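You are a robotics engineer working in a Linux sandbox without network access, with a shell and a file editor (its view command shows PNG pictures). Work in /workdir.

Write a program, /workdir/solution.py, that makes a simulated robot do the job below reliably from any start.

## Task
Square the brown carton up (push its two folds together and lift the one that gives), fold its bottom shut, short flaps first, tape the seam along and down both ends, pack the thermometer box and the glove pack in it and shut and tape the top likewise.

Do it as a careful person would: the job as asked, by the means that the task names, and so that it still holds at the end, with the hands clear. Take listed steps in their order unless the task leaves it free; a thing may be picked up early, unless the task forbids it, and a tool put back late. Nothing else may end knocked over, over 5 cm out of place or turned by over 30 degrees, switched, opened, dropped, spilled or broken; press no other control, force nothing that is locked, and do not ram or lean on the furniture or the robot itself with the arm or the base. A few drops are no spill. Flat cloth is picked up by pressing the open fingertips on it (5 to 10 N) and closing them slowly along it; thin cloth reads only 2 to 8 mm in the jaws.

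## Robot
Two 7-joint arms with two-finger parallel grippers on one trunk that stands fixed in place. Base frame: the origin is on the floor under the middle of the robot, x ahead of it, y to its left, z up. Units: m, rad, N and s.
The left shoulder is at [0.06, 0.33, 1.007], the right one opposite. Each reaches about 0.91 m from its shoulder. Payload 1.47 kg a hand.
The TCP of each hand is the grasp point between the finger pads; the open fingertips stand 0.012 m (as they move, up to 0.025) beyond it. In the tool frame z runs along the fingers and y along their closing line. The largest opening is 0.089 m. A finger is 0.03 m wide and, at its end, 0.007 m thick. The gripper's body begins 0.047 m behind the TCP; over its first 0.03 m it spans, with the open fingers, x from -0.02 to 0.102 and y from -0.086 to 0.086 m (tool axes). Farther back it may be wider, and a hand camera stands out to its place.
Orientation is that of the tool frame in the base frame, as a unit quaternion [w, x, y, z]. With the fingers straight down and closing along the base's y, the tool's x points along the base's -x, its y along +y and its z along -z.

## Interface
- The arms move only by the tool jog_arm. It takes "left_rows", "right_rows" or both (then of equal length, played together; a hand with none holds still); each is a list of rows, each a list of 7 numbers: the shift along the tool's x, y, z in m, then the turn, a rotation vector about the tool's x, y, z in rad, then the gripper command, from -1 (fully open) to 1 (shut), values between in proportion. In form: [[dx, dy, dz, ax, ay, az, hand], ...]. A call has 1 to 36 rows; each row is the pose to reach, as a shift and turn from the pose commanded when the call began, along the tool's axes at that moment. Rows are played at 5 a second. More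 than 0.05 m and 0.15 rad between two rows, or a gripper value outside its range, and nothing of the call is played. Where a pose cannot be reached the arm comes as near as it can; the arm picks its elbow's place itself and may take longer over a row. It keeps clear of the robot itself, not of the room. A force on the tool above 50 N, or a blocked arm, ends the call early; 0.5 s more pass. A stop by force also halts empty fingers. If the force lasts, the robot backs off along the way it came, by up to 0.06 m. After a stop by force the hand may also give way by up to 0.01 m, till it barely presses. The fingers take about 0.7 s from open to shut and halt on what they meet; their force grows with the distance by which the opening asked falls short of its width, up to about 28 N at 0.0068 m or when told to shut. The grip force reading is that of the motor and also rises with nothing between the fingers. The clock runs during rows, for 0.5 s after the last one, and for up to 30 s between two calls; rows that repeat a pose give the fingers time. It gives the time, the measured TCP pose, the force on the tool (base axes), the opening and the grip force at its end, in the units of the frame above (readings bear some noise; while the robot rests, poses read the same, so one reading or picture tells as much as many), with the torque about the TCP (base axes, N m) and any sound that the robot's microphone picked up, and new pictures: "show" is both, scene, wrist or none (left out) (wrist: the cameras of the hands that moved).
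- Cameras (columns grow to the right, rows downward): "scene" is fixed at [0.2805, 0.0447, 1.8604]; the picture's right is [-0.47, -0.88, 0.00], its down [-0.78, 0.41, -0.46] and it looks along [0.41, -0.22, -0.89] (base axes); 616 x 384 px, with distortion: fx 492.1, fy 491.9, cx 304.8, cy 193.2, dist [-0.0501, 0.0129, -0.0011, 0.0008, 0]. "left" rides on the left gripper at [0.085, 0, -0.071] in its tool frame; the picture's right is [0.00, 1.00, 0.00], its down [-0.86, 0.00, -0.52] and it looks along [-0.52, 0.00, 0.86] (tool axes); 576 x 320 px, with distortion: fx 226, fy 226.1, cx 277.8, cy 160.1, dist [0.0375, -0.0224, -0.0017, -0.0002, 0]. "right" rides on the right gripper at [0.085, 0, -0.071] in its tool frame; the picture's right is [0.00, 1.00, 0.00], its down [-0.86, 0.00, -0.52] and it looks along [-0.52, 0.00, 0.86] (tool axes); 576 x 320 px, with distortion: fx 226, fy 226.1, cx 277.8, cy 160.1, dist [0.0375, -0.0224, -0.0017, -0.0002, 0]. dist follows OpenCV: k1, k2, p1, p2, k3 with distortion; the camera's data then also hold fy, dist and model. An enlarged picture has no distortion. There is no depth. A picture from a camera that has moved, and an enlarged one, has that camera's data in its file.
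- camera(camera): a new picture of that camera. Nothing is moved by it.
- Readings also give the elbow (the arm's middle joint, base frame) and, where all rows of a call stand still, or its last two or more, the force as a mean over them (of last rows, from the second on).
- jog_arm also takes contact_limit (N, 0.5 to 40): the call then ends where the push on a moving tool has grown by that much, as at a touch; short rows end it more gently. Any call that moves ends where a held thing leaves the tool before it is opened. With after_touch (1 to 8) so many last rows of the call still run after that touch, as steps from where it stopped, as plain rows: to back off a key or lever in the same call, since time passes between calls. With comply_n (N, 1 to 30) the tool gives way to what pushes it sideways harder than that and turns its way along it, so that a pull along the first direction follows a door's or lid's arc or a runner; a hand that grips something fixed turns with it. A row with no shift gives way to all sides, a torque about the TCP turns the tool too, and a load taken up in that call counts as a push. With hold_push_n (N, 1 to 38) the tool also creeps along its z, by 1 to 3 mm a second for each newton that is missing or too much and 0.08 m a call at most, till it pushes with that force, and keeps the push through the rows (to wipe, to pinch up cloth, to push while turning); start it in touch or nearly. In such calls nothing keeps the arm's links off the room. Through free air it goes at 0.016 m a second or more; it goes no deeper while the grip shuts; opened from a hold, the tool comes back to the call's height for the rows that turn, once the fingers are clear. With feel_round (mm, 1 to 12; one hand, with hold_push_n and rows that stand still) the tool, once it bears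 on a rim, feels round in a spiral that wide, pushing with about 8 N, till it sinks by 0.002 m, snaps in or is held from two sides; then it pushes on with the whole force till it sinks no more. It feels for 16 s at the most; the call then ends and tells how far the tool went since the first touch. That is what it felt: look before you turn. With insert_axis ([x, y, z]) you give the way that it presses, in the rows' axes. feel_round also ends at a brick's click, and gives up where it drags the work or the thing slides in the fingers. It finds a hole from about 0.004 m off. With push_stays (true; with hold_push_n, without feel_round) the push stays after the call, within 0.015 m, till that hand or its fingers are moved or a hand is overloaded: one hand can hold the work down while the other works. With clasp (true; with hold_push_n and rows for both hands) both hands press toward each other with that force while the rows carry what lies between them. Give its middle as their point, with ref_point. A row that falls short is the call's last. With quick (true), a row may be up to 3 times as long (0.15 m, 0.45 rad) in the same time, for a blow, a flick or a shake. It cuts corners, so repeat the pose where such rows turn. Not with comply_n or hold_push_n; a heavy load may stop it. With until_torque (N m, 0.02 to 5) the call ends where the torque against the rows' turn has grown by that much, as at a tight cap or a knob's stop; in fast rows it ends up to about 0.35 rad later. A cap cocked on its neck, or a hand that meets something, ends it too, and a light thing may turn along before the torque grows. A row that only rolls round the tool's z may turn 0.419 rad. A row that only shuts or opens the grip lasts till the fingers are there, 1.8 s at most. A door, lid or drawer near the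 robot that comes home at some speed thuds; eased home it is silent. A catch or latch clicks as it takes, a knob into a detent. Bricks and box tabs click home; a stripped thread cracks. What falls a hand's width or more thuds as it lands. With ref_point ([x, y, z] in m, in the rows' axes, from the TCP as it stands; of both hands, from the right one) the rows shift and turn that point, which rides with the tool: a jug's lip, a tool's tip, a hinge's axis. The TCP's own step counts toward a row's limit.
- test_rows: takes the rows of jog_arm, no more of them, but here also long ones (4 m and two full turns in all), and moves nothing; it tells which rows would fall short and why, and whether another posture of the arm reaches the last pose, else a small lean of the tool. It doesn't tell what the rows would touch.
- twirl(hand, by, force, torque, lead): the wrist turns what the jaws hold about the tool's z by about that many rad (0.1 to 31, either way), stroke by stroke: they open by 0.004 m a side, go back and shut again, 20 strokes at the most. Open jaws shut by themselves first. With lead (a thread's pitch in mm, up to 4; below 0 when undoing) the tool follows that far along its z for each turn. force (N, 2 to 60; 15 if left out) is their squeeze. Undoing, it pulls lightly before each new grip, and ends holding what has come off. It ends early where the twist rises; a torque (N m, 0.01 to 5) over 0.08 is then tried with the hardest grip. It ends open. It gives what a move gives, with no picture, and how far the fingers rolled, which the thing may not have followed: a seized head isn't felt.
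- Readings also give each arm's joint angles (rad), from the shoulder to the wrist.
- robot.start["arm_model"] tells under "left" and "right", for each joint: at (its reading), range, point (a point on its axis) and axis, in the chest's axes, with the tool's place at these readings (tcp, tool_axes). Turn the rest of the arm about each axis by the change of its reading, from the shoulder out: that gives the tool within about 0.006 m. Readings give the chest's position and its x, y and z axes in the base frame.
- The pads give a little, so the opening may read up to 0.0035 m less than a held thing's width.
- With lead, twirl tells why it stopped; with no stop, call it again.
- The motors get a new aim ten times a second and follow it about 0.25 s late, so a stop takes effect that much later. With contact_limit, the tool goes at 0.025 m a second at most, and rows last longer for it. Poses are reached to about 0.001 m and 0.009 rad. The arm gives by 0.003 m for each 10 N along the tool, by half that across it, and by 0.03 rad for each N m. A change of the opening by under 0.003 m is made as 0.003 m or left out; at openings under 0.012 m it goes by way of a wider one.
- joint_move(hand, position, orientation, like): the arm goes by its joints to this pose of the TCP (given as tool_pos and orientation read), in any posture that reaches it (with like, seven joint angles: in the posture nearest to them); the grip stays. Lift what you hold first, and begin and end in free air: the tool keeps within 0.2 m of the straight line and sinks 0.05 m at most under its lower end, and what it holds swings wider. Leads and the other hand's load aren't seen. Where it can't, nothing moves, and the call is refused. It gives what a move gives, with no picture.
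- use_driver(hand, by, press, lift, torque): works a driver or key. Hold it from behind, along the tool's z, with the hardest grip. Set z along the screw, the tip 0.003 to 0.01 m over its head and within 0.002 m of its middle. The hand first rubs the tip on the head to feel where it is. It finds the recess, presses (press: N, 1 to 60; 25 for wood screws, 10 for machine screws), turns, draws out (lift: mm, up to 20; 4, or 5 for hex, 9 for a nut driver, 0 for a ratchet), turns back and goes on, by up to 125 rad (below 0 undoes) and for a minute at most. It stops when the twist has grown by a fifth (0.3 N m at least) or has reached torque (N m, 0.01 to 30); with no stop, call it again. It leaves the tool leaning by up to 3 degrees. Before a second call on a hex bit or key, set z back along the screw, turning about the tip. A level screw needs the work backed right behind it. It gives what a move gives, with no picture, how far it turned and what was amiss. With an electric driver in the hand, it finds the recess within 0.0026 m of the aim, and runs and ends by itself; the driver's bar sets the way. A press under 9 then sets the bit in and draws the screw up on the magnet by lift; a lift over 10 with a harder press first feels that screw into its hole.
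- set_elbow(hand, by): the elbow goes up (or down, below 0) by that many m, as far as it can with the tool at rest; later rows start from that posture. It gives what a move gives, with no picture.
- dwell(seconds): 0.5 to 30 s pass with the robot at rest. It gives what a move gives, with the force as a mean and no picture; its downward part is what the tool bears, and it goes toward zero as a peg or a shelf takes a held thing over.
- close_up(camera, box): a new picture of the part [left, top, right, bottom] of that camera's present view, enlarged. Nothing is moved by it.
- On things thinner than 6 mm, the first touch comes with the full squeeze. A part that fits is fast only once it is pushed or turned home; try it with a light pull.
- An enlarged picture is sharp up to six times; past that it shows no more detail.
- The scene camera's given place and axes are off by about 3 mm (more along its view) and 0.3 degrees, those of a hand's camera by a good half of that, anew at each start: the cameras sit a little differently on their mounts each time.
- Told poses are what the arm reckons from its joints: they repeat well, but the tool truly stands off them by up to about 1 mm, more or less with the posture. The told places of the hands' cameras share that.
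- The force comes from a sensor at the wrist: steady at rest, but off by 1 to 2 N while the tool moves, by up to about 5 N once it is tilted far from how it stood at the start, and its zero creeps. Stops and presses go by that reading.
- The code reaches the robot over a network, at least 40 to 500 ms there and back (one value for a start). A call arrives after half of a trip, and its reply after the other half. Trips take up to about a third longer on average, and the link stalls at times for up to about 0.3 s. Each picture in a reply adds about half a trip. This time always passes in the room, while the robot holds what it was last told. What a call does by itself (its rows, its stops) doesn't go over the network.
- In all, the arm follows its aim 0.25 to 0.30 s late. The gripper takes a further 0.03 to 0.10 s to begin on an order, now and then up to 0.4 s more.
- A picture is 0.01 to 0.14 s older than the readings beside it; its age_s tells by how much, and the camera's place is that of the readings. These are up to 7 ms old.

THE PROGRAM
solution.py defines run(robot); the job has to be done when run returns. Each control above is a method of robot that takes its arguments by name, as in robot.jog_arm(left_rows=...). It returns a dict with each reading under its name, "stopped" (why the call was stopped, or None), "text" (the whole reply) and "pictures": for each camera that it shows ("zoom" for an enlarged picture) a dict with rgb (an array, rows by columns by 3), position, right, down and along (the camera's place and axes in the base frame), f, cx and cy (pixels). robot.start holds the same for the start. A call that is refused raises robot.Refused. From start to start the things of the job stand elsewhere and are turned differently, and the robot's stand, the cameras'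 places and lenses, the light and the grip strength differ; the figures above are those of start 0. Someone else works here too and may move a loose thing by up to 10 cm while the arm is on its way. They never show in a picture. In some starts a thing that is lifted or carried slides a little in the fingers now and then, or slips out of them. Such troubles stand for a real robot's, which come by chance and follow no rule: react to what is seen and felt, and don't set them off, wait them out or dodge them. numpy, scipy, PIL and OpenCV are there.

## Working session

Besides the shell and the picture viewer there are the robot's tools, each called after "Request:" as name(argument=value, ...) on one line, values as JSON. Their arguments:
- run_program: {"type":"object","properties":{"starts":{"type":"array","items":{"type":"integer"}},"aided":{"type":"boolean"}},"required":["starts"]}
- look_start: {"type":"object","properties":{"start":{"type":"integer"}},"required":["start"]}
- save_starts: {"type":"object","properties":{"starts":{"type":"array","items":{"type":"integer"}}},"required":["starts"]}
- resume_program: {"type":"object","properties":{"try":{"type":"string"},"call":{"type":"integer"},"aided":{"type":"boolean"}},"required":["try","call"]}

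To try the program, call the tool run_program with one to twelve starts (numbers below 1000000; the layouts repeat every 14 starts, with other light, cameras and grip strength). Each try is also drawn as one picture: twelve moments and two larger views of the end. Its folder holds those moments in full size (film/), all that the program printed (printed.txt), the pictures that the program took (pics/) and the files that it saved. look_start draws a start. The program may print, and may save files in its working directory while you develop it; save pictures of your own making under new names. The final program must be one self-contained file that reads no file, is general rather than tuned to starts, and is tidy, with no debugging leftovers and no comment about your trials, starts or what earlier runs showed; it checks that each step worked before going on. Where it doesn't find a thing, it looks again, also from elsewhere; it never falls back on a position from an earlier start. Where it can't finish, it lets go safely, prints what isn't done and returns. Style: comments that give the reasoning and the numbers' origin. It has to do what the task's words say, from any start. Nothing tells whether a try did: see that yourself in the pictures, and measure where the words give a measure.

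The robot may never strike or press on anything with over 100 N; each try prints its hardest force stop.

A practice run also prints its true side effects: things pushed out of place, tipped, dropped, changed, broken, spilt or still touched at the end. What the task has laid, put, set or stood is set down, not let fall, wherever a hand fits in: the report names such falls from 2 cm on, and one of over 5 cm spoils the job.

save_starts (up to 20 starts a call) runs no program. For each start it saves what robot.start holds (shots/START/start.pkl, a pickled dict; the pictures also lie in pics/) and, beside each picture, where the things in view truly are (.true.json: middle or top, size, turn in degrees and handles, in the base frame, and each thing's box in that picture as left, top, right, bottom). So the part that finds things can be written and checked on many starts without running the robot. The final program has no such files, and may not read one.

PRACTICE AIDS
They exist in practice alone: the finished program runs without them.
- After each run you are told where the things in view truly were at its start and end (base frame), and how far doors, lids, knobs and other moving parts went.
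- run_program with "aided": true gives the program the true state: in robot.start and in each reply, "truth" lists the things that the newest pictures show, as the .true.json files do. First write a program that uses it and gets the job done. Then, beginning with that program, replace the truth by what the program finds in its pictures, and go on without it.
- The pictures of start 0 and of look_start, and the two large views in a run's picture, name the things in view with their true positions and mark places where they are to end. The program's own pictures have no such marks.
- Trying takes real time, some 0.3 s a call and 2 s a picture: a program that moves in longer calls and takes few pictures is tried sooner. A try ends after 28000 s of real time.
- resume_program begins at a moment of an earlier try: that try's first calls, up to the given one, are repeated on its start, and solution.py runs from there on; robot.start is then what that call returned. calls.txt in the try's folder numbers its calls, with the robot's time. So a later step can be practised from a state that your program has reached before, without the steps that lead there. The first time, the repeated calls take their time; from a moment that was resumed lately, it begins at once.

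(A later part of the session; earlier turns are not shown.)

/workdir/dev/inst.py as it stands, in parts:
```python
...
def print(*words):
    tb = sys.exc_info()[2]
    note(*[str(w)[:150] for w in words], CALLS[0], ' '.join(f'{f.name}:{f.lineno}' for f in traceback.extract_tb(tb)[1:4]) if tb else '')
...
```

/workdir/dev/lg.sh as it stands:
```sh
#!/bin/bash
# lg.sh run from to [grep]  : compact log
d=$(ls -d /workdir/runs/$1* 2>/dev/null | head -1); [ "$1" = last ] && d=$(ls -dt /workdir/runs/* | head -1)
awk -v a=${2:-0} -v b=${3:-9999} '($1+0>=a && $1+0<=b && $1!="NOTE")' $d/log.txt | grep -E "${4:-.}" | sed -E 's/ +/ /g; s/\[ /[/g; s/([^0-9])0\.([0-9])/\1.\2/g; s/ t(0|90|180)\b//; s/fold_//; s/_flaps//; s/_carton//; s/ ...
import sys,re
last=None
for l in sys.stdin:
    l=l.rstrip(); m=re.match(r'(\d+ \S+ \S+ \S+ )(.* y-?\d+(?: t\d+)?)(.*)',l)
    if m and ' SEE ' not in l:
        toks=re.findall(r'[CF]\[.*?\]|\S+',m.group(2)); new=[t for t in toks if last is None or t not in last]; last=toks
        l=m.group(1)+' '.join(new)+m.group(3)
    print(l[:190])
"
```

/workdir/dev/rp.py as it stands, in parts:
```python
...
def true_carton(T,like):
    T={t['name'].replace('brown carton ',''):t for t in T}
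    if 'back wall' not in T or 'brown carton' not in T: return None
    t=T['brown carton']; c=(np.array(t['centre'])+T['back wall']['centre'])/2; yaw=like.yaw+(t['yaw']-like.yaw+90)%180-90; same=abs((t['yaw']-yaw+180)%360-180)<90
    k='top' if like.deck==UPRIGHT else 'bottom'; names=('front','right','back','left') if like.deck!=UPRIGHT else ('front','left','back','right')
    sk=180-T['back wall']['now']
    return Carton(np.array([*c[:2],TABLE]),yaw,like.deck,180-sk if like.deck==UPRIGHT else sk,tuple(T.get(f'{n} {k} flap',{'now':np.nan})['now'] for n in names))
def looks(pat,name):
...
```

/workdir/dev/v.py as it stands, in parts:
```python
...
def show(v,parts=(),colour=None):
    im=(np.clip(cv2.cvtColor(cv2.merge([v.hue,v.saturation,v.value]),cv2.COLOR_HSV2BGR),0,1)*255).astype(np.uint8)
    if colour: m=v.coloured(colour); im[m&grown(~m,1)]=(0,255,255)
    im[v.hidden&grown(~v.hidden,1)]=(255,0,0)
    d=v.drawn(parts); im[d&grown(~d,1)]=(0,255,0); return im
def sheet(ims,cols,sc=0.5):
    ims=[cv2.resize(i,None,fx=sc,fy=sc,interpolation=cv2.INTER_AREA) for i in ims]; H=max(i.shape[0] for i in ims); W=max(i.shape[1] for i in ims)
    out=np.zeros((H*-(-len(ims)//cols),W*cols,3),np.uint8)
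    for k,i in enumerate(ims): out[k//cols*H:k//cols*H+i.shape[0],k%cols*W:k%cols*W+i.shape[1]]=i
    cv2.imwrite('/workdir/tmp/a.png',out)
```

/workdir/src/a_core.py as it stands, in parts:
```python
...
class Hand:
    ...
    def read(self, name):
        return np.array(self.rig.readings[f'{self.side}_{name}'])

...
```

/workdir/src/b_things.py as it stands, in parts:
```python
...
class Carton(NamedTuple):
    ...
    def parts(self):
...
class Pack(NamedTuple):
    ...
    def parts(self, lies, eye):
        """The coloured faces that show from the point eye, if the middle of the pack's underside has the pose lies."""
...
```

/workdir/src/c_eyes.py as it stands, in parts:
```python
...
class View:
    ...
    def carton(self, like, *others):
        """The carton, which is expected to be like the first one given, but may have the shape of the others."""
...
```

Request:
run_program(starts=[98,99,100,104,105,106,107,108,109,110], aided=true)

```text
start 98: the program ran to its end; ended at 1044 s after 414 calls; force stops 0; side effects: none; picture: runs/054_start98/film.png
truly, at the start (base frame, m): thermometer box middle [0.76, 0.001, 0.74], turned -21.0 degrees; brown carton inside top [0.632, -0.214, 0.793], turned -106.0 degrees; glove pack middle [0.741, 0.106, 0.739], turned 0.0 degrees; brown carton back bottom flap middle [0.554, -0.337, 0.731], turned to 0.0 degrees (shut 90.0, open 0.0); brown carton back wall middle [0.637, -0.361, 0.731], turned to 178.0 degrees (shut 90.0, open 0.0); brown carton front bottom flap middle [0.592, -0.203, 0.722], turned to 0.0 degrees (shut 90.0, open 0.0); brown carton back top flap middle [0.72, -0.384, 0.731], turned to 0.0 degrees (shut 90.0, open 0.0); brown carton left bottom flap middle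 [0.605, -0.17, 0.728], turned to 0.0 degrees (shut 90.0, open 0.0); pleated filter middle [0.65, 0.335, 0.731], turned -180.0 degrees; brown carton left wall middle [0.684, -0.192, 0.728], turned to 2.0 degrees (shut 90.0, open 0.0); brown carton front top flap middle [0.758, -0.249, 0.722], turned to 0.0 degrees (shut 90.0, open 0.0); filter cover middle [0.745, 0.335, 0.732], turned -180.0 degrees; brown carton left top flap middle [0.764, -0.214, 0.728], turned to 0.0 degrees (shut 90.0, open 0.0)
truly, at the end (base frame, m): brown carton middle [0.635, -0.121, 0.772], turned -24.0 degrees; brown carton back top flap middle [0.596, -0.221, 0.823], turned to 90.1 degrees (shut 90.0, open 0.0); brown carton left top flap middle [0.544, -0.157, 0.819], turned to 89.9 degrees (shut 90.0, open 0.0); brown carton back wall middle [0.581, -0.254, 0.772], turned to 91.8 degrees (shut 90.0, open 0.0); brown carton left wall middle [0.51, -0.144, 0.772], turned to 88.2 degrees (shut 90.0, open 0.0)
truly, parts that move: brown carton back bottom flap turns from 90 (shut) to 0 (open) degrees: 0 at the start, -1.8 to 90.3 on the way, 90 at the end; brown carton back wall turns from 90 (shut) to 0 (open) degrees: 178 at the start, 75.5 to 178 on the way, 91.8 at the end; brown carton front bottom flap turns from 90 (shut) to 0 (open) degrees: 0 at the start, -1.4 to 90.3 on the way, 90 at the end; brown carton back top flap turns from 90 (shut) to 0 (open) degrees: 0 at the start, -52.5 to 90.3 on the way, 90.1 at the end; brown carton left bottom flap turns from 90 (shut) to 0 (open) degrees: 0 at the start, 0 to 95.4 on the way, 89.7 at the end; brown carton left wall turns from 90 (shut) to 0 (open) degrees: 2 at the start, 2 to 104.5 on the way, 88.2 at the end; brown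 carton front top flap turns from 90 (shut) to 0 (open) degrees: 0 at the start, -49.4 to 90.3 on the way, 90.2 at the end; brown carton left top flap turns from 90 (shut) to 0 (open) degrees: 0 at the start, -0.8 to 93.8 on the way, 89.9 at the end
STEPS 108 206s 231 265 293 414ss 414

start 99: the program ran to its end; ended at 965 s after 371 calls; force stops 0; side effects: none; picture: runs/054_start99/film.png
truly, at the start (base frame, m): brown carton middle [0.667, -0.218, 0.722], turned -78.0 degrees; thermometer box middle [0.79, -0.027, 0.74], turned 3.0 degrees; brown carton inside top [0.623, -0.227, 0.793], turned -78.0 degrees; glove pack middle [0.735, 0.07, 0.739], turned -7.0 degrees; brown carton back bottom flap middle [0.61, -0.372, 0.731], turned to 0.0 degrees (shut 90.0, open 0.0); brown carton front bottom flap middle [0.582, -0.235, 0.722], turned to 0.0 degrees (shut 90.0, open 0.0); brown carton left bottom flap middle [0.579, -0.2, 0.728], turned to 0.0 degrees (shut 90.0, open 0.0); brown carton back wall middle [0.695, -0.355, 0.731], turned to 178.0 degrees (shut 90.0, open 0.0); brown carton left wall middle [0.66, -0.183, 0.728], turned to 2.0 degrees (shut 90.0, open 0.0); brown carton back top flap middle [0.78, -0.337, 0.731], turned to 0.0 degrees (shut 90.0, open 0.0); brown carton front top flap middle [0.751, -0.2, 0.722], turned to 0.0 degrees (shut 90.0, open 0.0); brown carton left top flap middle [0.74, -0.167, 0.728], turned to 0.0 degrees (shut 90.0, open 0.0); pleated filter middle [0.65, 0.335, 0.731], turned 180.0 degrees; red tape gun middle [0.788, -0.552, 0.749], turned 31.0 degrees; filter cover middle [0.745, 0.335, 0.732], turned 180.0 degrees
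truly, at the end (base frame, m): brown carton middle [0.63, -0.114, 0.772], turned -22.0 degrees; brown carton back top flap middle [0.592, -0.216, 0.823], turned to 90.1 degrees (shut 90.0, open 0.0); brown carton left top flap middle [0.539, -0.154, 0.819], turned to 89.9 degrees (shut 90.0, open 0.0); brown carton back wall middle [0.579, -0.249, 0.772], turned to 91.3 degrees (shut 90.0, open 0.0); brown carton left wall middle [0.505, -0.142, 0.772], turned to 88.7 degrees (shut 90.0, open 0.0)
truly, parts that move: brown carton back bottom flap turns from 90 (shut) to 0 (open) degrees: 0 at the start, -1.2 to 90.3 on the way, 90 at the end; brown carton front bottom flap turns from 90 (shut) to 0 (open) degrees: 0 at the start, -0.1 to 90.3 on the way, 90 at the end; brown carton left bottom flap turns from 90 (shut) to 0 (open) degrees: 0 at the start, 0 to 93.7 on the way, 89.7 at the end; brown carton back wall turns from 90 (shut) to 0 (open) degrees: 178 at the start, 75.1 to 178 on the way, 91.3 at the end; brown carton left wall turns from 90 (shut) to 0 (open) degrees: 2 at the start, 2 to 104.9 on the way, 88.7 at the end; brown carton back top flap turns from 90 (shut) to 0 (open) degrees: 0 at the start, -51.5 to 90.3 on the way, 90.1 at the end; brown carton front top flap turns from 90 (shut) to 0 (open) degrees: 0 at the start, -48.6 to 90.3 on the way, 90.3 at the end; brown carton left top flap turns from 90 (shut) to 0 (open) degrees: 0 at the start, -0.8 to 92.7 on the way, 89.9 at the end
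STEPS 89 188s 213 247 273 371ss 371

start 100: the program ran to its end; ended at 917 s after 369 calls; force stops 0; side effects: none; picture: runs/054_start100/film.png
truly, at the start (base frame, m): brown carton middle [0.616, -0.152, 0.722], turned -92.0 degrees; thermometer box middle [0.753, 0.037, 0.74], turned -5.0 degrees; brown carton inside top [0.571, -0.15, 0.793], turned -92.0 degrees; glove pack middle [0.705, 0.138, 0.739], turned -2.0 degrees; brown carton back bottom flap middle [0.525, -0.289, 0.731], turned to 0.0 degrees (shut 90.0, open 0.0); brown carton front bottom flap middle [0.53, -0.149, 0.722], turned to 0.0 degrees (shut 90.0, open 0.0); brown carton left bottom flap middle [0.535, -0.114, 0.728], turned to 0.0 degrees (shut 90.0, open 0.0); brown carton back wall middle [0.612, -0.291, 0.731], turned to 178.0 degrees (shut 90.0, open 0.0); pleated filter middle [0.65, 0.25, 0.731], turned 180.0 degrees; brown carton left wall middle [0.617, -0.117, 0.728], turned to 2.0 degrees (shut 90.0, open 0.0); pleated filter middle [0.65, 0.335, 0.731], turned 180.0 degrees
truly, at the end (base frame, m): brown carton middle [0.631, -0.11, 0.772], turned -21.0 degrees; brown carton back top flap middle [0.596, -0.212, 0.823], turned to 90.1 degrees (shut 90.0, open 0.0); brown carton left top flap middle [0.541, -0.15, 0.819], turned to 89.9 degrees (shut 90.0, open 0.0); brown carton back wall middle [0.583, -0.245, 0.772], turned to 92.3 degrees (shut 90.0, open 0.0); brown carton left wall middle [0.507, -0.139, 0.772], turned to 87.7 degrees (shut 90.0, open 0.0)
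truly, parts that move: brown carton back bottom flap turns from 90 (shut) to 0 (open) degrees: 0 at the start, -2.8 to 90.2 on the way, 90 at the end; brown carton front bottom flap turns from 90 (shut) to 0 (open) degrees: 0 at the start, 0 to 90.3 on the way, 90 at the end; brown carton left bottom flap turns from 90 (shut) to 0 (open) degrees: 0 at the start, 0 to 92.7 on the way, 89.7 at the end; brown carton back wall turns from 90 (shut) to 0 (open) degrees: 178 at the start, 75.1 to 178 on the way, 92.3 at the end; brown carton left wall turns from 90 (shut) to 0 (open) degrees: 2 at the start, 2 to 104.9 on the way, 87.7 at the end; brown carton back top flap turns from 90 (shut) to 0 (open) degrees: 0 at the start, -51 to 90.2 on the way, 90.1 at the end; brown carton front top flap turns from 90 (shut) to 0 (open) degrees: 0 at the start, -48.6 to 90.3 on the way, 90.2 at the end; brown carton left top flap turns from 90 (shut) to 0 (open) degrees: 0 at the start, 0 to 92.2 on the way, 89.9 at the end
STEPS 89 187s 211 245 271 369ss 369

start 104: the program ran to its end; ended at 1179 s after 442 calls; force stops 0; side effects: none; picture: runs/054_start104/film.png
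truly, at the start (base frame, m): brown carton middle [0.618, -0.161, 0.722], turned -89.0 degrees; thermometer box middle [0.674, 0.044, 0.74], turned -2.0 degrees; brown carton inside top [0.574, -0.162, 0.793], turned -89.0 degrees; glove pack middle [0.681, 0.152, 0.739], turned 1.0 degrees; brown carton back wall middle [0.621, -0.301, 0.731], turned to 178.0 degrees (shut 90.0, open 0.0); brown carton back bottom flap middle [0.535, -0.302, 0.731], turned to 0.0 degrees (shut 90.0, open 0.0); brown carton back top flap middle [0.707, -0.299, 0.731], turned to 0.0 degrees (shut 90.0, open 0.0); brown carton front bottom flap middle [0.532, -0.163, 0.722], turned to 0.0 degrees (shut 90.0, open 0.0); brown carton left wall middle [0.617, -0.126, 0.728], turned to 2.0 degrees (shut 90.0, open 0.0); brown carton left bottom flap middle [0.535, -0.127, 0.728], turned to 0.0 degrees (shut 90.0, open 0.0); brown carton front top flap middle [0.704, -0.159, 0.722], turned to 0.0 degrees (shut 90.0, open 0.0); brown carton left top flap middle [0.7, -0.124, 0.728], turned to 0.0 degrees (shut 90.0, open 0.0); pleated filter middle [0.65, 0.25, 0.731], turned 180.0 degrees; red tape gun middle [0.717, -0.617, 0.749], turned 21.0 degrees; pleated filter middle [0.65, 0.335, 0.731], turned 180.0 degrees
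truly, at the end (base frame, m): brown carton middle [0.64, -0.125, 0.772], turned -25.0 degrees; brown carton back top flap middle [0.598, -0.225, 0.823], turned to 90.1 degrees (shut 90.0, open 0.0); brown carton left top flap middle [0.547, -0.16, 0.819], turned to 89.9 degrees (shut 90.0, open 0.0); brown carton back wall middle [0.583, -0.257, 0.772], turned to 92.0 degrees (shut 90.0, open 0.0); brown carton left wall middle [0.515, -0.146, 0.772], turned to 88.0 degrees (shut 90.0, open 0.0)
truly, parts that move: brown carton back wall turns from 90 (shut) to 0 (open) degrees: 178 at the start, 75.1 to 178 on the way, 92 at the end; brown carton back bottom flap turns from 90 (shut) to 0 (open) degrees: 0 at the start, -1.2 to 90.3 on the way, 90 at the end; brown carton back top flap turns from 90 (shut) to 0 (open) degrees: 0 at the start, -57.8 to 90.3 on the way, 90.1 at the end; brown carton front bottom flap turns from 90 (shut) to 0 (open) degrees: 0 at the start, -2.3 to 90.3 on the way, 90 at the end; brown carton left wall turns from 90 (shut) to 0 (open) degrees: 2 at the start, 2 to 104.9 on the way, 88 at the end; brown carton left bottom flap turns from 90 (shut) to 0 (open) degrees: 0 at the start, 0 to 93.8 on the way, 89.7 at the end; brown carton front top flap turns from 90 (shut) to 0 (open) degrees: 0 at the start, -50.9 to 90.3 on the way, 90.3 at the end; brown carton left top flap turns from 90 (shut) to 0 (open) degrees: 0 at the start, 0 to 92.1 on the way, 89.9 at the end
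While trying to shut and tape its top: something is in the way 308 f:1434 shut:991 set_square:974
While trying to shut and tape its top: something is in the way 321 f:1434 shut:991 set_square:974
STEPS 89 205s 230 264 299 442ss 442

start 105: the program ran to its end; ended at 1115 s after 388 calls; force stops 0; side effects: thermometer box was let fall 4 cm into its place; picture: runs/054_start105/film.png
truly, at the start (base frame, m): brown carton middle [0.67, -0.139, 0.722], turned -87.0 degrees; thermometer box middle [0.728, 0.04, 0.74], turned 4.0 degrees; brown carton inside top [0.626, -0.141, 0.793], turned -87.0 degrees; glove pack middle [0.642, 0.145, 0.739], turned -11.0 degrees; brown carton back bottom flap middle [0.59, -0.283, 0.731], turned to 0.0 degrees (shut 90.0, open 0.0); pleated filter middle [0.65, 0.25, 0.731], turned 180.0 degrees; brown carton left bottom flap middle [0.586, -0.108, 0.728], turned to 0.0 degrees (shut 90.0, open 0.0); brown carton front bottom flap middle [0.584, -0.143, 0.722], turned to 0.0 degrees (shut 90.0, open 0.0); brown carton back wall middle [0.677, -0.279, 0.731], turned to 178.0 degrees (shut 90.0, open 0.0); brown carton left wall middle [0.669, -0.104, 0.728], turned to 2.0 degrees (shut 90.0, open 0.0); pleated filter middle [0.65, 0.335, 0.731], turned 180.0 degrees; filter cover middle [0.745, 0.243, 0.732], turned 180.0 degrees
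truly, at the end (base frame, m): brown carton middle [0.634, -0.126, 0.772], turned -26.0 degrees; brown carton back top flap middle [0.593, -0.226, 0.823], turned to 90.1 degrees (shut 90.0, open 0.0); brown carton back wall middle [0.578, -0.258, 0.772], turned to 92.6 degrees (shut 90.0, open 0.0); brown carton left top flap middle [0.543, -0.16, 0.819], turned to 89.9 degrees (shut 90.0, open 0.0); brown carton left wall middle [0.51, -0.146, 0.772], turned to 87.4 degrees (shut 90.0, open 0.0); brown carton front top flap middle [0.619, -0.158, 0.823], turned to 90.2 degrees (shut 90.0, open 0.0); brown carton right top flap middle [0.67, -0.224, 0.819], turned to 89.9 degrees (shut 90.0, open 0.0)
truly, parts that move: brown carton back bottom flap turns from 90 (shut) to 0 (open) degrees: 0 at the start, -2.1 to 90.3 on the way, 90 at the end; brown carton left bottom flap turns from 90 (shut) to 0 (open) degrees: 0 at the start, 0 to 93.4 on the way, 89.7 at the end; brown carton front bottom flap turns from 90 (shut) to 0 (open) degrees: 0 at the start, -1.6 to 90.3 on the way, 90 at the end; brown carton back wall turns from 90 (shut) to 0 (open) degrees: 178 at the start, 75 to 178 on the way, 92.6 at the end; brown carton left wall turns from 90 (shut) to 0 (open) degrees: 2 at the start, 2 to 105 on the way, 87.4 at the end; brown carton back top flap turns from 90 (shut) to 0 (open) degrees: 0 at the start, -52 to 90.3 on the way, 90.1 at the end; brown carton front top flap turns from 90 (shut) to 0 (open) degrees: 0 at the start, -48.6 to 90.3 on the way, 90.2 at the end; brown carton left top flap turns from 90 (shut) to 0 (open) degrees: 0 at the start, -1.2 to 93.6 on the way, 89.9 at the end
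STEPS 90 188s 213 247 273 388ss 388

start 106: the program ran to its end; ended at 1030 s after 411 calls; force stops 0; side effects: none; picture: runs/054_start106/film.png
truly, at the start (base frame, m): thermometer box middle [0.79, 0.02, 0.74], turned 9.0 degrees; brown carton inside top [0.642, -0.146, 0.793], turned -102.0 degrees; glove pack middle [0.709, 0.128, 0.739], turned -3.0 degrees; pleated filter middle [0.65, 0.25, 0.731], turned 180.0 degrees; brown carton back bottom flap middle [0.572, -0.274, 0.731], turned to 0.0 degrees (shut 90.0, open 0.0); brown carton right bottom flap middle [0.569, -0.309, 0.724], turned to -0.0 degrees (shut 90.0, open 0.0); pleated filter middle [0.65, 0.335, 0.731], turned 180.0 degrees; brown carton front bottom flap middle [0.601, -0.137, 0.722], turned to 0.0 degrees (shut 90.0, open 0.0); brown carton left bottom flap middle [0.612, -0.104, 0.728], turned to 0.0 degrees (shut 90.0, open 0.0); brown carton back wall middle [0.657, -0.292, 0.731], turned to 178.0 degrees (shut 90.0, open 0.0); filter cover middle [0.745, 0.243, 0.732], turned 180.0 degrees; filter cover middle [0.745, 0.335, 0.732], turned 180.0 degrees; brown carton left wall middle [0.693, -0.121, 0.728], turned to 2.0 degrees (shut 90.0, open 0.0)
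truly, at the end (base frame, m): brown carton middle [0.639, -0.118, 0.772], turned -25.0 degrees; brown carton back top flap middle [0.597, -0.218, 0.823], turned to 90.1 degrees (shut 90.0, open 0.0); brown carton back wall middle [0.582, -0.25, 0.772], turned to 91.8 degrees (shut 90.0, open 0.0); brown carton left top flap middle [0.546, -0.154, 0.819], turned to 89.9 degrees (shut 90.0, open 0.0); brown carton left wall middle [0.513, -0.14, 0.772], turned to 88.1 degrees (shut 90.0, open 0.0)
truly, parts that move: brown carton back bottom flap turns from 90 (shut) to 0 (open) degrees: 0 at the start, -2.8 to 90.3 on the way, 90 at the end; brown carton right bottom flap turns from 90 (shut) to 0 (open) degrees: -0 at the start, -0 to 93.8 on the way, 89.7 at the end; brown carton front bottom flap turns from 90 (shut) to 0 (open) degrees: 0 at the start, -2.6 to 90.3 on the way, 90 at the end; brown carton left bottom flap turns from 90 (shut) to 0 (open) degrees: 0 at the start, 0 to 94.9 on the way, 89.7 at the end; brown carton back wall turns from 90 (shut) to 0 (open) degrees: 178 at the start, 76.1 to 178 on the way, 91.8 at the end; brown carton left wall turns from 90 (shut) to 0 (open) degrees: 2 at the start, 2 to 103.9 on the way, 88.1 at the end; brown carton back top flap turns from 90 (shut) to 0 (open) degrees: 0 at the start, -51.7 to 90.3 on the way, 90.1 at the end; brown carton front top flap turns from 90 (shut) to 0 (open) degrees: 0 at the start, -48.7 to 90.3 on the way, 90.2 at the end
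STEPS 108 208s 233 267 293 409ss 409

start 107: the program ran to its end; ended at 1011 s after 387 calls; force stops 0; side effects: none; picture: runs/054_start107/film.png
truly, at the start (base frame, m): brown carton middle [0.66, -0.184, 0.722], turned -70.0 degrees; thermometer box middle [0.758, 0.02, 0.74], turned -20.0 degrees; brown carton inside top [0.618, -0.199, 0.793], turned -70.0 degrees; glove pack middle [0.666, 0.139, 0.739], turned -11.0 degrees; brown carton left bottom flap middle [0.571, -0.178, 0.728], turned to 0.0 degrees (shut 90.0, open 0.0); brown carton front bottom flap middle [0.579, -0.213, 0.722], turned to 0.0 degrees (shut 90.0, open 0.0); brown carton left wall middle [0.648, -0.15, 0.728], turned to 2.0 degrees (shut 90.0, open 0.0); brown carton back bottom flap middle [0.626, -0.344, 0.731], turned to 0.0 degrees (shut 90.0, open 0.0); brown carton back wall middle [0.707, -0.315, 0.731], turned to 178.0 degrees (shut 90.0, open 0.0)
truly, at the end (base frame, m): brown carton middle [0.648, -0.119, 0.772], turned -23.0 degrees; brown carton back top flap middle [0.612, -0.22, 0.823], turned to 90.1 degrees (shut 90.0, open 0.0); brown carton left top flap middle [0.558, -0.157, 0.819], turned to 89.9 degrees (shut 90.0, open 0.0); brown carton back wall middle [0.598, -0.253, 0.772], turned to 92.7 degrees (shut 90.0, open 0.0); brown carton left wall middle [0.525, -0.145, 0.772], turned to 87.3 degrees (shut 90.0, open 0.0)
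truly, parts that move: brown carton left bottom flap turns from 90 (shut) to 0 (open) degrees: 0 at the start, 0 to 93.6 on the way, 89.7 at the end; brown carton front bottom flap turns from 90 (shut) to 0 (open) degrees: 0 at the start, -1.4 to 90.3 on the way, 90 at the end; brown carton left wall turns from 90 (shut) to 0 (open) degrees: 2 at the start, 2 to 105.2 on the way, 87.3 at the end; brown carton back bottom flap turns from 90 (shut) to 0 (open) degrees: 0 at the start, -2.8 to 90.3 on the way, 90 at the end; brown carton back wall turns from 90 (shut) to 0 (open) degrees: 178 at the start, 74.8 to 178 on the way, 92.7 at the end; brown carton left top flap turns from 90 (shut) to 0 (open) degrees: 0 at the start, -1 to 93.5 on the way, 89.9 at the end; brown carton front top flap turns from 90 (shut) to 0 (open) degrees: 0 at the start, -49.1 to 90.3 on the way, 90.3 at the end; brown carton back top flap turns from 90 (shut) to 0 (open) degrees: 0 at the start, -52.2 to 90.3 on the way, 90.1 at the end
STEPS 108 207s 232 266 292 387ss 387

start 108: the program ran to its end; ended at 1014 s after 412 calls; force stops 0; side effects: none; picture: runs/054_start108/film.png
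truly, at the start (base frame, m): brown carton middle [0.604, -0.16, 0.722], turned -90.0 degrees; thermometer box middle [0.718, 0.023, 0.74], turned 9.0 degrees; brown carton inside top [0.56, -0.16, 0.793], turned -90.0 degrees; glove pack middle [0.602, 0.13, 0.739], turned 18.0 degrees; brown carton back bottom flap middle [0.517, -0.3, 0.731], turned to 0.0 degrees (shut 90.0, open 0.0); brown carton front bottom flap middle [0.518, -0.16, 0.722], turned to 0.0 degrees (shut 90.0, open 0.0); brown carton left bottom flap middle [0.522, -0.125, 0.728], turned to 0.0 degrees (shut 90.0, open 0.0); brown carton back wall middle [0.604, -0.3, 0.731], turned to 178.0 degrees (shut 90.0, open 0.0); pleated filter middle [0.65, 0.25, 0.731], turned 180.0 degrees; brown carton left wall middle [0.604, -0.125, 0.728], turned to 2.0 degrees (shut 90.0, open 0.0); pleated filter middle [0.65, 0.335, 0.731], turned 180.0 degrees; brown carton back top flap middle [0.69, -0.3, 0.731], turned to 0.0 degrees (shut 90.0, open 0.0); filter cover middle [0.745, 0.243, 0.732], turned 180.0 degrees; brown carton front top flap middle [0.69, -0.16, 0.722], turned to 0.0 degrees (shut 90.0, open 0.0)
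truly, at the end (base frame, m): brown carton middle [0.638, -0.124, 0.772], turned -25.0 degrees; brown carton back top flap middle [0.597, -0.225, 0.823], turned to 90.1 degrees (shut 90.0, open 0.0); brown carton left top flap middle [0.546, -0.16, 0.819], turned to 89.9 degrees (shut 90.0, open 0.0); brown carton back wall middle [0.582, -0.257, 0.772], turned to 92.0 degrees (shut 90.0, open 0.0); brown carton left wall middle [0.513, -0.146, 0.772], turned to 88.0 degrees (shut 90.0, open 0.0)
truly, parts that move: brown carton back bottom flap turns from 90 (shut) to 0 (open) degrees: 0 at the start, -3.3 to 90.3 on the way, 90 at the end; brown carton front bottom flap turns from 90 (shut) to 0 (open) degrees: 0 at the start, -1.5 to 90.3 on the way, 90 at the end; brown carton left bottom flap turns from 90 (shut) to 0 (open) degrees: 0 at the start, 0 to 93.8 on the way, 89.7 at the end; brown carton back wall turns from 90 (shut) to 0 (open) degrees: 178 at the start, 74.3 to 178 on the way, 92 at the end; brown carton left wall turns from 90 (shut) to 0 (open) degrees: 2 at the start, 2 to 105.7 on the way, 88 at the end; brown carton back top flap turns from 90 (shut) to 0 (open) degrees: 0 at the start, -52 to 90.3 on the way, 90.1 at the end; brown carton front top flap turns from 90 (shut) to 0 (open) degrees: 0 at the start, -49.5 to 90.3 on the way, 90.2 at the end; brown carton left top flap turns from 90 (shut) to 0 (open) degrees: 0 at the start, -1.5 to 93.2 on the way, 89.9 at the end
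STEPS 108 207s 232 266 292 412ss 412

start 109: the program ran to its end; ended at 1028 s after 390 calls; force stops 0; side effects: none; picture: runs/054_start109/film.png
truly, at the start (base frame, m): thermometer box middle [0.63, 0.018, 0.74], turned -16.0 degrees; brown carton inside top [0.644, -0.174, 0.793], turned -86.0 degrees; glove pack middle [0.759, 0.149, 0.739], turned -15.0 degrees; brown carton back bottom flap middle [0.612, -0.316, 0.731], turned to 0.0 degrees (shut 90.0, open 0.0); brown carton back wall middle [0.698, -0.31, 0.731], turned to 178.0 degrees (shut 90.0, open 0.0); brown carton front bottom flap middle [0.602, -0.177, 0.722], turned to 0.0 degrees (shut 90.0, open 0.0); brown carton left bottom flap middle [0.603, -0.141, 0.728], turned to 0.0 degrees (shut 90.0, open 0.0); brown carton back top flap middle [0.784, -0.303, 0.731], turned to 0.0 degrees (shut 90.0, open 0.0); brown carton left wall middle [0.685, -0.135, 0.728], turned to 2.0 degrees (shut 90.0, open 0.0); brown carton front top flap middle [0.774, -0.164, 0.722], turned to 0.0 degrees (shut 90.0, open 0.0); brown carton left top flap middle [0.768, -0.129, 0.728], turned to 0.0 degrees (shut 90.0, open 0.0); red tape gun middle [0.727, -0.606, 0.749], turned -5.0 degrees; pleated filter middle [0.65, 0.335, 0.731], turned -180.0 degrees
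truly, at the end (base frame, m): brown carton middle [0.618, -0.122, 0.772], turned -22.0 degrees; brown carton back top flap middle [0.583, -0.225, 0.823], turned to 90.1 degrees (shut 90.0, open 0.0); brown carton left top flap middle [0.528, -0.162, 0.819], turned to 89.9 degrees (shut 90.0, open 0.0); brown carton back wall middle [0.57, -0.258, 0.772], turned to 92.3 degrees (shut 90.0, open 0.0); brown carton left wall middle [0.495, -0.151, 0.772], turned to 87.7 degrees (shut 90.0, open 0.0); brown carton front top flap middle [0.605, -0.156, 0.823], turned to 90.2 degrees (shut 90.0, open 0.0); brown carton right top flap middle [0.66, -0.218, 0.819], turned to 89.9 degrees (shut 90.0, open 0.0)
truly, parts that move: brown carton back bottom flap turns from 90 (shut) to 0 (open) degrees: 0 at the start, -1.7 to 90.3 on the way, 90 at the end; brown carton back wall turns from 90 (shut) to 0 (open) degrees: 178 at the start, 75.8 to 178 on the way, 92.3 at the end; brown carton front bottom flap turns from 90 (shut) to 0 (open) degrees: 0 at the start, -3.3 to 90.3 on the way, 90 at the end; brown carton left bottom flap turns from 90 (shut) to 0 (open) degrees: 0 at the start, 0 to 94.6 on the way, 89.7 at the end; brown carton back top flap turns from 90 (shut) to 0 (open) degrees: 0 at the start, -53.3 to 90.3 on the way, 90.1 at the end; brown carton left wall turns from 90 (shut) to 0 (open) degrees: 2 at the start, 2 to 104.2 on the way, 87.7 at the end; brown carton front top flap turns from 90 (shut) to 0 (open) degrees: 0 at the start, -48 to 90.3 on the way, 90.2 at the end; brown carton left top flap turns from 90 (shut) to 0 (open) degrees: 0 at the start, -1.3 to 94 on the way, 89.9 at the end
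STEPS 109 208s 233 267 293 390ss 390

start 110: the program ran to its end; ended at 1135 s after 405 calls; force stops 0; side effects: none; picture: runs/054_start110/film.png
truly, at the start (base frame, m): brown carton middle [0.673, -0.177, 0.722], turned -89.0 degrees; thermometer box middle [0.717, -0.015, 0.74], turned -2.0 degrees; brown carton inside top [0.628, -0.178, 0.793], turned -89.0 degrees; glove pack middle [0.607, 0.127, 0.739], turned 5.0 degrees; pleated filter middle [0.65, 0.25, 0.731], turned 180.0 degrees; filter cover middle [0.745, 0.243, 0.732], turned 180.0 degrees; brown carton left bottom flap middle [0.589, -0.143, 0.728], turned to 0.0 degrees (shut 90.0, open 0.0); pleated filter middle [0.65, 0.335, 0.731], turned 180.0 degrees; brown carton left wall middle [0.672, -0.142, 0.728], turned to 2.0 degrees (shut 90.0, open 0.0); brown carton front bottom flap middle [0.586, -0.178, 0.722], turned to 0.0 degrees (shut 90.0, open 0.0); filter cover middle [0.745, 0.335, 0.732], turned 180.0 degrees; brown carton back bottom flap middle [0.589, -0.318, 0.731], turned to 0.0 degrees (shut 90.0, open 0.0); brown carton left top flap middle [0.754, -0.14, 0.728], turned to 0.0 degrees (shut 90.0, open 0.0); brown carton front top flap middle [0.759, -0.175, 0.722], turned to 0.0 degrees (shut 90.0, open 0.0); outlet cover middle [0.835, 0.33, 0.731], turned 180.0 degrees; brown carton back wall middle [0.675, -0.317, 0.731], turned to 178.0 degrees (shut 90.0, open 0.0)
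truly, at the end (base frame, m): brown carton middle [0.632, -0.108, 0.772], turned -22.0 degrees; brown carton back top flap middle [0.596, -0.21, 0.823], turned to 90.1 degrees (shut 90.0, open 0.0); brown carton back wall middle [0.583, -0.243, 0.772], turned to 92.6 degrees (shut 90.0, open 0.0); brown carton left top flap middle [0.542, -0.147, 0.819], turned to 89.9 degrees (shut 90.0, open 0.0); brown carton left wall middle [0.508, -0.135, 0.772], turned to 87.4 degrees (shut 90.0, open 0.0)
truly, parts that move: brown carton left bottom flap turns from 90 (shut) to 0 (open) degrees: 0 at the start, 0 to 94 on the way, 89.7 at the end; brown carton left wall turns from 90 (shut) to 0 (open) degrees: 2 at the start, 2 to 105.2 on the way, 87.4 at the end; brown carton front bottom flap turns from 90 (shut) to 0 (open) degrees: 0 at the start, -0.4 to 90.3 on the way, 90 at the end; brown carton back bottom flap turns from 90 (shut) to 0 (open) degrees: 0 at the start, -2.7 to 90.3 on the way, 90 at the end; brown carton left top flap turns from 90 (shut) to 0 (open) degrees: 0 at the start, -0.4 to 93.8 on the way, 89.9 at the end; brown carton front top flap turns from 90 (shut) to 0 (open) degrees: 0 at the start, -48.5 to 90.3 on the way, 90.3 at the end; brown carton back wall turns from 90 (shut) to 0 (open) degrees: 178 at the start, 74.8 to 178 on the way, 92.6 at the end; brown carton back top flap turns from 90 (shut) to 0 (open) degrees: 0 at the start, -51.9 to 90.3 on the way, 90.1 at the end
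While trying to shut and tape its bottom: the tape gun has slipped out of the right hand 135 f:1434 shut:997 tape:1123
STEPS 89 219s 244 278 304 403ss 403
```

```bash
cd /workdir; echo 105; dev/lg.sh 054_start105 232 247 | grep -v find; echo 104; dev/lg.sh 054_start104 275 345 | grep -v -E 'find:|let_go'; echo 110;  dev/lg.sh 054_start110 130 145
```

```text
105
232 take:1303 [0,0,2]56 [0,0,-1]0 bB90 fB90 fT-22 lB90 rB90 sk87 Th(.666,.037,.740,2,0) Gl(.642,.145,.739,-11,0) F[.63 -.124 .772] y-24
233 put_in:1245 [0,-1,0]55 [0,0,-1]0 Th(.666,.037,.797,3,2)
236 SEE 21 right carton [.606 -.194] y156.2 sk92 d.11 [-23, -1, -24, 0] | bT-24 fB90 fT-22 lB90 rB90 sk87 F[.63 -.124 .772] y-24
237 put_in:1247 [0,-1,0]55 [0,0,0]89 
238 put_in:1251 [0,0,0]55 [0,0,-1]89 bB90 bT-24 Th(.553,-.171,.933,-24,2) C[.604 -.191 .772]
239 put_in:1254 [0,0,0]55 [0,0,0]89 Th(.555,-.172,.803,-24,30) C[.566 -.18 .772] y-28
240 put_in:1255 [1,0,2]55 [0,0,-1]89 Th(.555,-.172,.795,-24,31) C[.567 -.179 .773] t89 STOP  5 (left hand): the force on the too
241 put_in:1256 [0,1,3]62 [0,0,-1]89 bT-27 fT-26 Th(.551,-.168,.747,-26,0) C[.566 -.176 .772]
242 put_in:1257 [0,0,1]62 [0,0,-1]89 bT-24 fT-22
243 put_in:1258 [0,0,1]20 [0,0,-1]89 
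244 put_in:1259 [0,0,2]20 [0,0,0]89 
247 SEE 22 right carton [.567 -.178] y152.0 sk91 d.11 [-23, 1, -24, 0] | bB90 bT-24 fB90 fT-22 lB90 rB90 sk87 C[.566 -.176 .772] y-28
104
275 put_in:1236 [0,0,0]0 [0,0,0]0 bB90 bT-27 fB90 fT-23 lB90 rB90 sk88 Th(.597,-.197,.747,-22,0) Gl(.681,.152,.739,1,0) C[.591 -.194 .772] y-22
276 take:1285 [0,0,-1]89 [0,0,0]0 
277 take:1285 [0,0,0]89 [-1,0,0]0 
278 SEE 25 left pack [.672 .15 .72 ] y1.4 | [.681 .152 .739] 1.
279 take:1293 [0,0,0]78 [-1,0,0]0 
280 take:1293 [0,0,0]78 [0,0,0]0 F[.616 -.126 .772]
281 SEE 26 left pack [.682 .15 .72 ] y1.3 | [.681 .152 .739] 1.
282 take:1302 [0,0,0]78 [0,0,0]0 rB90
283 take:1303 [0,0,0]78 [0,0,0]0 
284 take:1303 [0,0,0]53 [0,0,0]0 
285 put_in:1245 [0,0,-1]53 [-1,0,0]0 Gl(.680,.151,.799,1,0)
288 SEE 27 right carton [.589 -.21 ] y158.0 sk92 d.11 [-41, 4, -14, 6] | bT-27 fB90 fT-23 sk88 C[.591 -.194 .772] y-22
289 put_in:1247 [0,0,-1]53 [-1,0,0]89 lB90 F[.616 -.126 .772]
290 put_in:1251 [0,0,-1]53 [0,0,0]89 bB90 rB90 Gl(.593,-.210,.935,-22,0) C[.591 -.194 .772]
291 put_in:1254 [0,0,-1]53 [0,0,0]89 Gl(.594,-.210,.797,-22,0) Gun(.719,-.615,.749,20,0)
292 put_in:1255 [0,0,0]53 [0,0,0]89 bT-28 Gl(.594,-.211,.786,-22,0) STOP  7 (left hand): the force on the too
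293 put_in:1256 [0,-1,0]60 [0,0,0]89 Th(.596,-.198,.747,-22,0) Gl(.593,-.211,.786,-22,0) C[.59 -.195 .772] y-21
294 put_in:1257 [0,0,0]60 [0,0,0]89 bT-27
295 put_in:1258 [0,0,0]20 [0,0,0]89 
296 put_in:1259 [0,0,0]20 [0,0,0]89 
299 SEE 28 right carton [.587 -.211] y158.4 sk92 d.11 [-44, 6, -14, 4] | bB90 bT-27 fB90 fT-23 lB90 rB90 sk88 C[.59 -.195 .772] y-21
301 SEE 29 right carton [.587 -.211] y158.3 sk92 d.11 [-43, 8, -14, 4] | bB90 bT-27 fB90 fT-23 lB90 rB90 sk88 C[.59 -.195 .772] y-21
302 set_square:973 [0,0,0]20 [-1,0,0]32 
303 set_square:973 [0,0,0]20 [0,0,0]32 
304 set_square:973 [0,0,0]32 [-1,0,0]32 
305 set_square:973 [0,0,0]32 [-1,0,0]32 
306 pinch:931 [0,0,0]32 [-1,0,0]32 
307 pinch:932 [0,0,0]32 [0,0,0]32 Th(.600,-.206,.747,-23,0) Gl(.598,-.219,.786,-22,0) C[.594 -.203 .772] y-22 STOP  17 (left hand): the force on the to
308 pinch:932 [0,1,0]33 [-1,0,0]32 fT-25 Th(.600,-.205,.747,-22,0) Gl(.598,-.218,.786,-22,0) C[.595 -.202 .772] y-21
315 SEE 30 right carton [.591 -.22 ] y158.4 sk91 d.11 [-46, 8, -12, 5] | bB90 bT-27 fB90 fT-24 lB90 rB90 sk88 C[.595 -.202 .772] y-21
316 set_square:973 [0,0,0]32 [0,0,0]32 
317 set_square:973 [0,0,0]32 [-1,0,0]32 
318 set_square:973 [0,0,0]32 [-1,0,-1]32 
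319 pinch:931 [0,1,1]33 [0,0,-1]32 
320 pinch:932 [0,1,0]32 [-1,0,0]32 fT-27 Th(.607,-.215,.747,-21,0) Gl(.605,-.228,.786,-21,0) C[.602 -.212 .772] STOP  16 (left hand): the force on the to
321 pinch:932 [-1,1,0]33 [0,0,0]32 Th(.608,-.210,.747,-20,0) Gl(.606,-.224,.786,-19,0) C[.602 -.208 .772] y-19
328 SEE 31 right carton [.601 -.212] y161.0 sk92 d.11 [-26, -2, -24, 2] | bB90 bT-27 fB90 fT-23 lB90 rB90 sk88 C[.602 -.208 .772] y-19
329 set_square:973 [0,0,0]32 [0,0,0]32 
330 set_square:973 [0,0,0]32 [-1,0,0]32 Gun(.719,-.615,.749,20,0)
331 set_square:973 [0,0,0]32 [-1,0,0]32 
332 pinch:931 [0,0,0]32 [-1,0,0]32 
333 pinch:932 [2,-1,4]32 [0,0,0]32 fT-24 Th(.611,-.213,.747,-20,0) Gl(.609,-.227,.786,-20,0) Gun(.719,-.615,.749,20,0) C[.605 -.211 .772]
334 pinch:933 [1,-1,4]32 [-2,-2,2]3 bT-24 Th(.610,-.214,.747,-20,0) Gl(.608,-.228,.786,-19,0) C[.604 -.212 .772]
335 pinch:933 [2,-2,4]3 [-2,-1,2]3 fT-26 Th(.610,-.215,.747,-20,0)
336 set_square:976 [1,-1,-2]3 [-2,1,-2]3 fT-24 Th(.613,-.196,.752,-26,1) Gl(.610,-.209,.792,-26,1) C[.609 -.192 .778] y-26 t89
337 set_square:977 [2,-1,2]3 [-1,4,3]3 fT-25 Th(.614,-.195,.747,-27,0) Gl(.611,-.209,.786,-26,0) C[.609 -.192 .772]
338 unpinch:939 [1,-1,3]3 [-1,0,0]25 
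339 unpinch:939 [1,-1,3]25 [-1,0,0]25 
340 unpinch:940 [0,0,0]25 [0,0,-1]25 fT-23 Th(.614,-.195,.747,-26,0) Gl(.611,-.208,.786,-26,0)
110
130 take:1302 [2,-1,12]41 [0,-3,0]60 bB90 fB90 lB90 sk87 Th(.717,-.010,.740,-5,0) Gl(.607,.127,.739,5,0) Gun(.760,-.622,.749,28,0) C[.601 -.183 .841] y156
131 take:1303 [2,-1,12]41 [0,-3,0]60 
132 take:1303 [2,-1,12]41 [0,-3,0]22 
133 fetch_gun:1100 [2,-1,12]41 [0,-3,-4]22 Gun(.760,-.622,.899,28,1)
134 tape:1123 [2,-1,6]40 [0,-3,0]0 bB85 fB87 Gun(.705,-.532,.749,0,0) STOP  11 (right hand): the held thing lef
135 tape:1123 [1,0,16]41 [0,-3,0]0 bB90 fB90
136 release:1338 [-1,1,4]40 [0,-3,0]0 bB75 fB77 lB89 C[.601 -.182 .842] y155
137 let_go:1347 [0,0,0]40 [0,-3,0]0 bB52 fB53 sk88 C[.599 -.182 .841] STOP  3 (left hand): the held thing left
138 let_go:1347 [0,0,0]40 [0,-3,0]0 
139 let_go:1347 [0,0,0]40 [0,-3,0]0 
140 let_go:1347 [0,0,0]40 [0,0,0]0 
141 find:843 [0,0,0]40 [0,0,0]89 
142 find:843 [0,0,0]40 [0,0,0]89 
143 SEE 12 right carton [.6 -.184] y155.7 sk87 d.17 [53, 88, 52, 88] | bB52 fB53 lB89 rB89 sk88 C[.599 -.182 .841] y155
144 right_flap:1077 [0,0,0]40 [0,0,0]0 rB89
145 right_flap:1077 [0,0,0]40 [1,-2,0]0 Gun(.705,-.532,.749,0,0)
```

```bash
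cd /workdir; cat > tmp/q2.py <<'E'
exec(open('/workdir/dev/rp.py').read())
ims=[]
for tag,cam,mk,a,k,T in looks('054_start104','carton'):
    if tag.split(':')[1] in('27','24'):
        v=mk(); b=v.carton(*a); print(tag,a[0],b,true_carton(T,a[0]),sep='\n'); im=show(v,b.parts(),'brown'); ims.append(im[60:560,250:900])
sheet(ims,2,1)
E
python3 tmp/q2.py; grep -h held_gun runs/05[34]*/log.txt | awk '{$1=$2=$3=$4=$5="";print}' | tr -s ' ' | tr '\n' ';'
```

```text
054_start104:24
Carton(centre=array([ 0.594, -0.198,  0.72 ]), yaw=np.float64(156.8329887846671), deck=0.106, skew=np.float64(91.28632186244931), flaps=(np.float64(-34.76910748337927), np.float64(-5.879682387178903), np.float64(-12.41496345952741), np.float64(3.9900308328522684)))
Carton(centre=array([ 0.593, -0.204,  0.72 ]), yaw=np.float64(157.03133919447433), deck=0.106, skew=np.float64(91.65270897608114), flaps=(np.float64(-49.49607947627438), np.float64(-6.8152911157049285), np.float64(-7.186409862633638), np.float64(5.242183291395767)))
Carton(centre=array([ 0.597, -0.185,  0.72 ]), yaw=np.float64(157.0), deck=0.106, skew=92.1, flaps=(-23.4, 0.0, -22.5, -0.0))
054_start104:27
Carton(centre=array([ 0.593, -0.204,  0.72 ]), yaw=np.float64(157.03133919447433), deck=0.106, skew=np.float64(91.65270897608114), flaps=(-24, 0, -24, 0))
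Carton(centre=array([ 0.589, -0.21 ,  0.72 ]), yaw=np.float64(157.98639430571473), deck=0.106, skew=np.float64(92.06381371472028), flaps=(np.float64(-40.746562043377835), np.float64(4.328541941175401), np.float64(-13.972450024867218), np.float64(5.723936282164042)))
Carton(centre=array([ 0.591, -0.194,  0.72 ]), yaw=np.float64(158.0), deck=0.106, skew=92.1, flaps=(-23.4, 0.0, -27.1, -0.0))
 [ 0. -0.001 0. ] rot0.1 q [0.07 0. 0. ]; [ 0. -0. 0.003] rot-0.7 q [0.09 0. 0. ]; [ 0.003 -0.001 -0.001] rot-1.1 q [0.09 0. 0. ]; [ 0.001 -0. -0.002] rot-2.1 q [0.1 0.01 0. ]; [ 0.001 0.001 -0.001] rot-0.0 q [0.06 0. 0. ]; [ 0.001 0. -0.001] rot0.6 q [0.06 0. 0. ]; [ 0.001 -0. 0.002] rot-1.8; [0.001 0. 0.002] rot-1.6; [0. 0. 0.002] rot-4.0; [ 0. -0.001 0.001] rot-3.7; [-0. -0.001 0.001] rot-1.2; [ 0.002 -0. 0. ] rot-0.1; [ 0.001 0.001 -0. ] rot-0.3; [-0.001 0.001 0. ] rot0.3; [-0. 0.001 0. ] rot-2.1; [0. 0.001 0. ] rot-2.6; [ 0. 0. -0.001] rot-0.3; [-0.002 -0.001 -0.001] rot-0.4; [ 0. -0.001 -0. ] rot-0.7; [ 0. -0.001 -0. ] rot-0.6; [ 0. -0. -0.] rot-0.9; [-0.001 0. 0. ] rot-0.8; [0.001 0. 0. ] rot-1.2; [0. 0. 0.001] rot-0.9; [0. 0. 0.003] rot-0.9; [0. 0. 0.002] rot-1.7;
```

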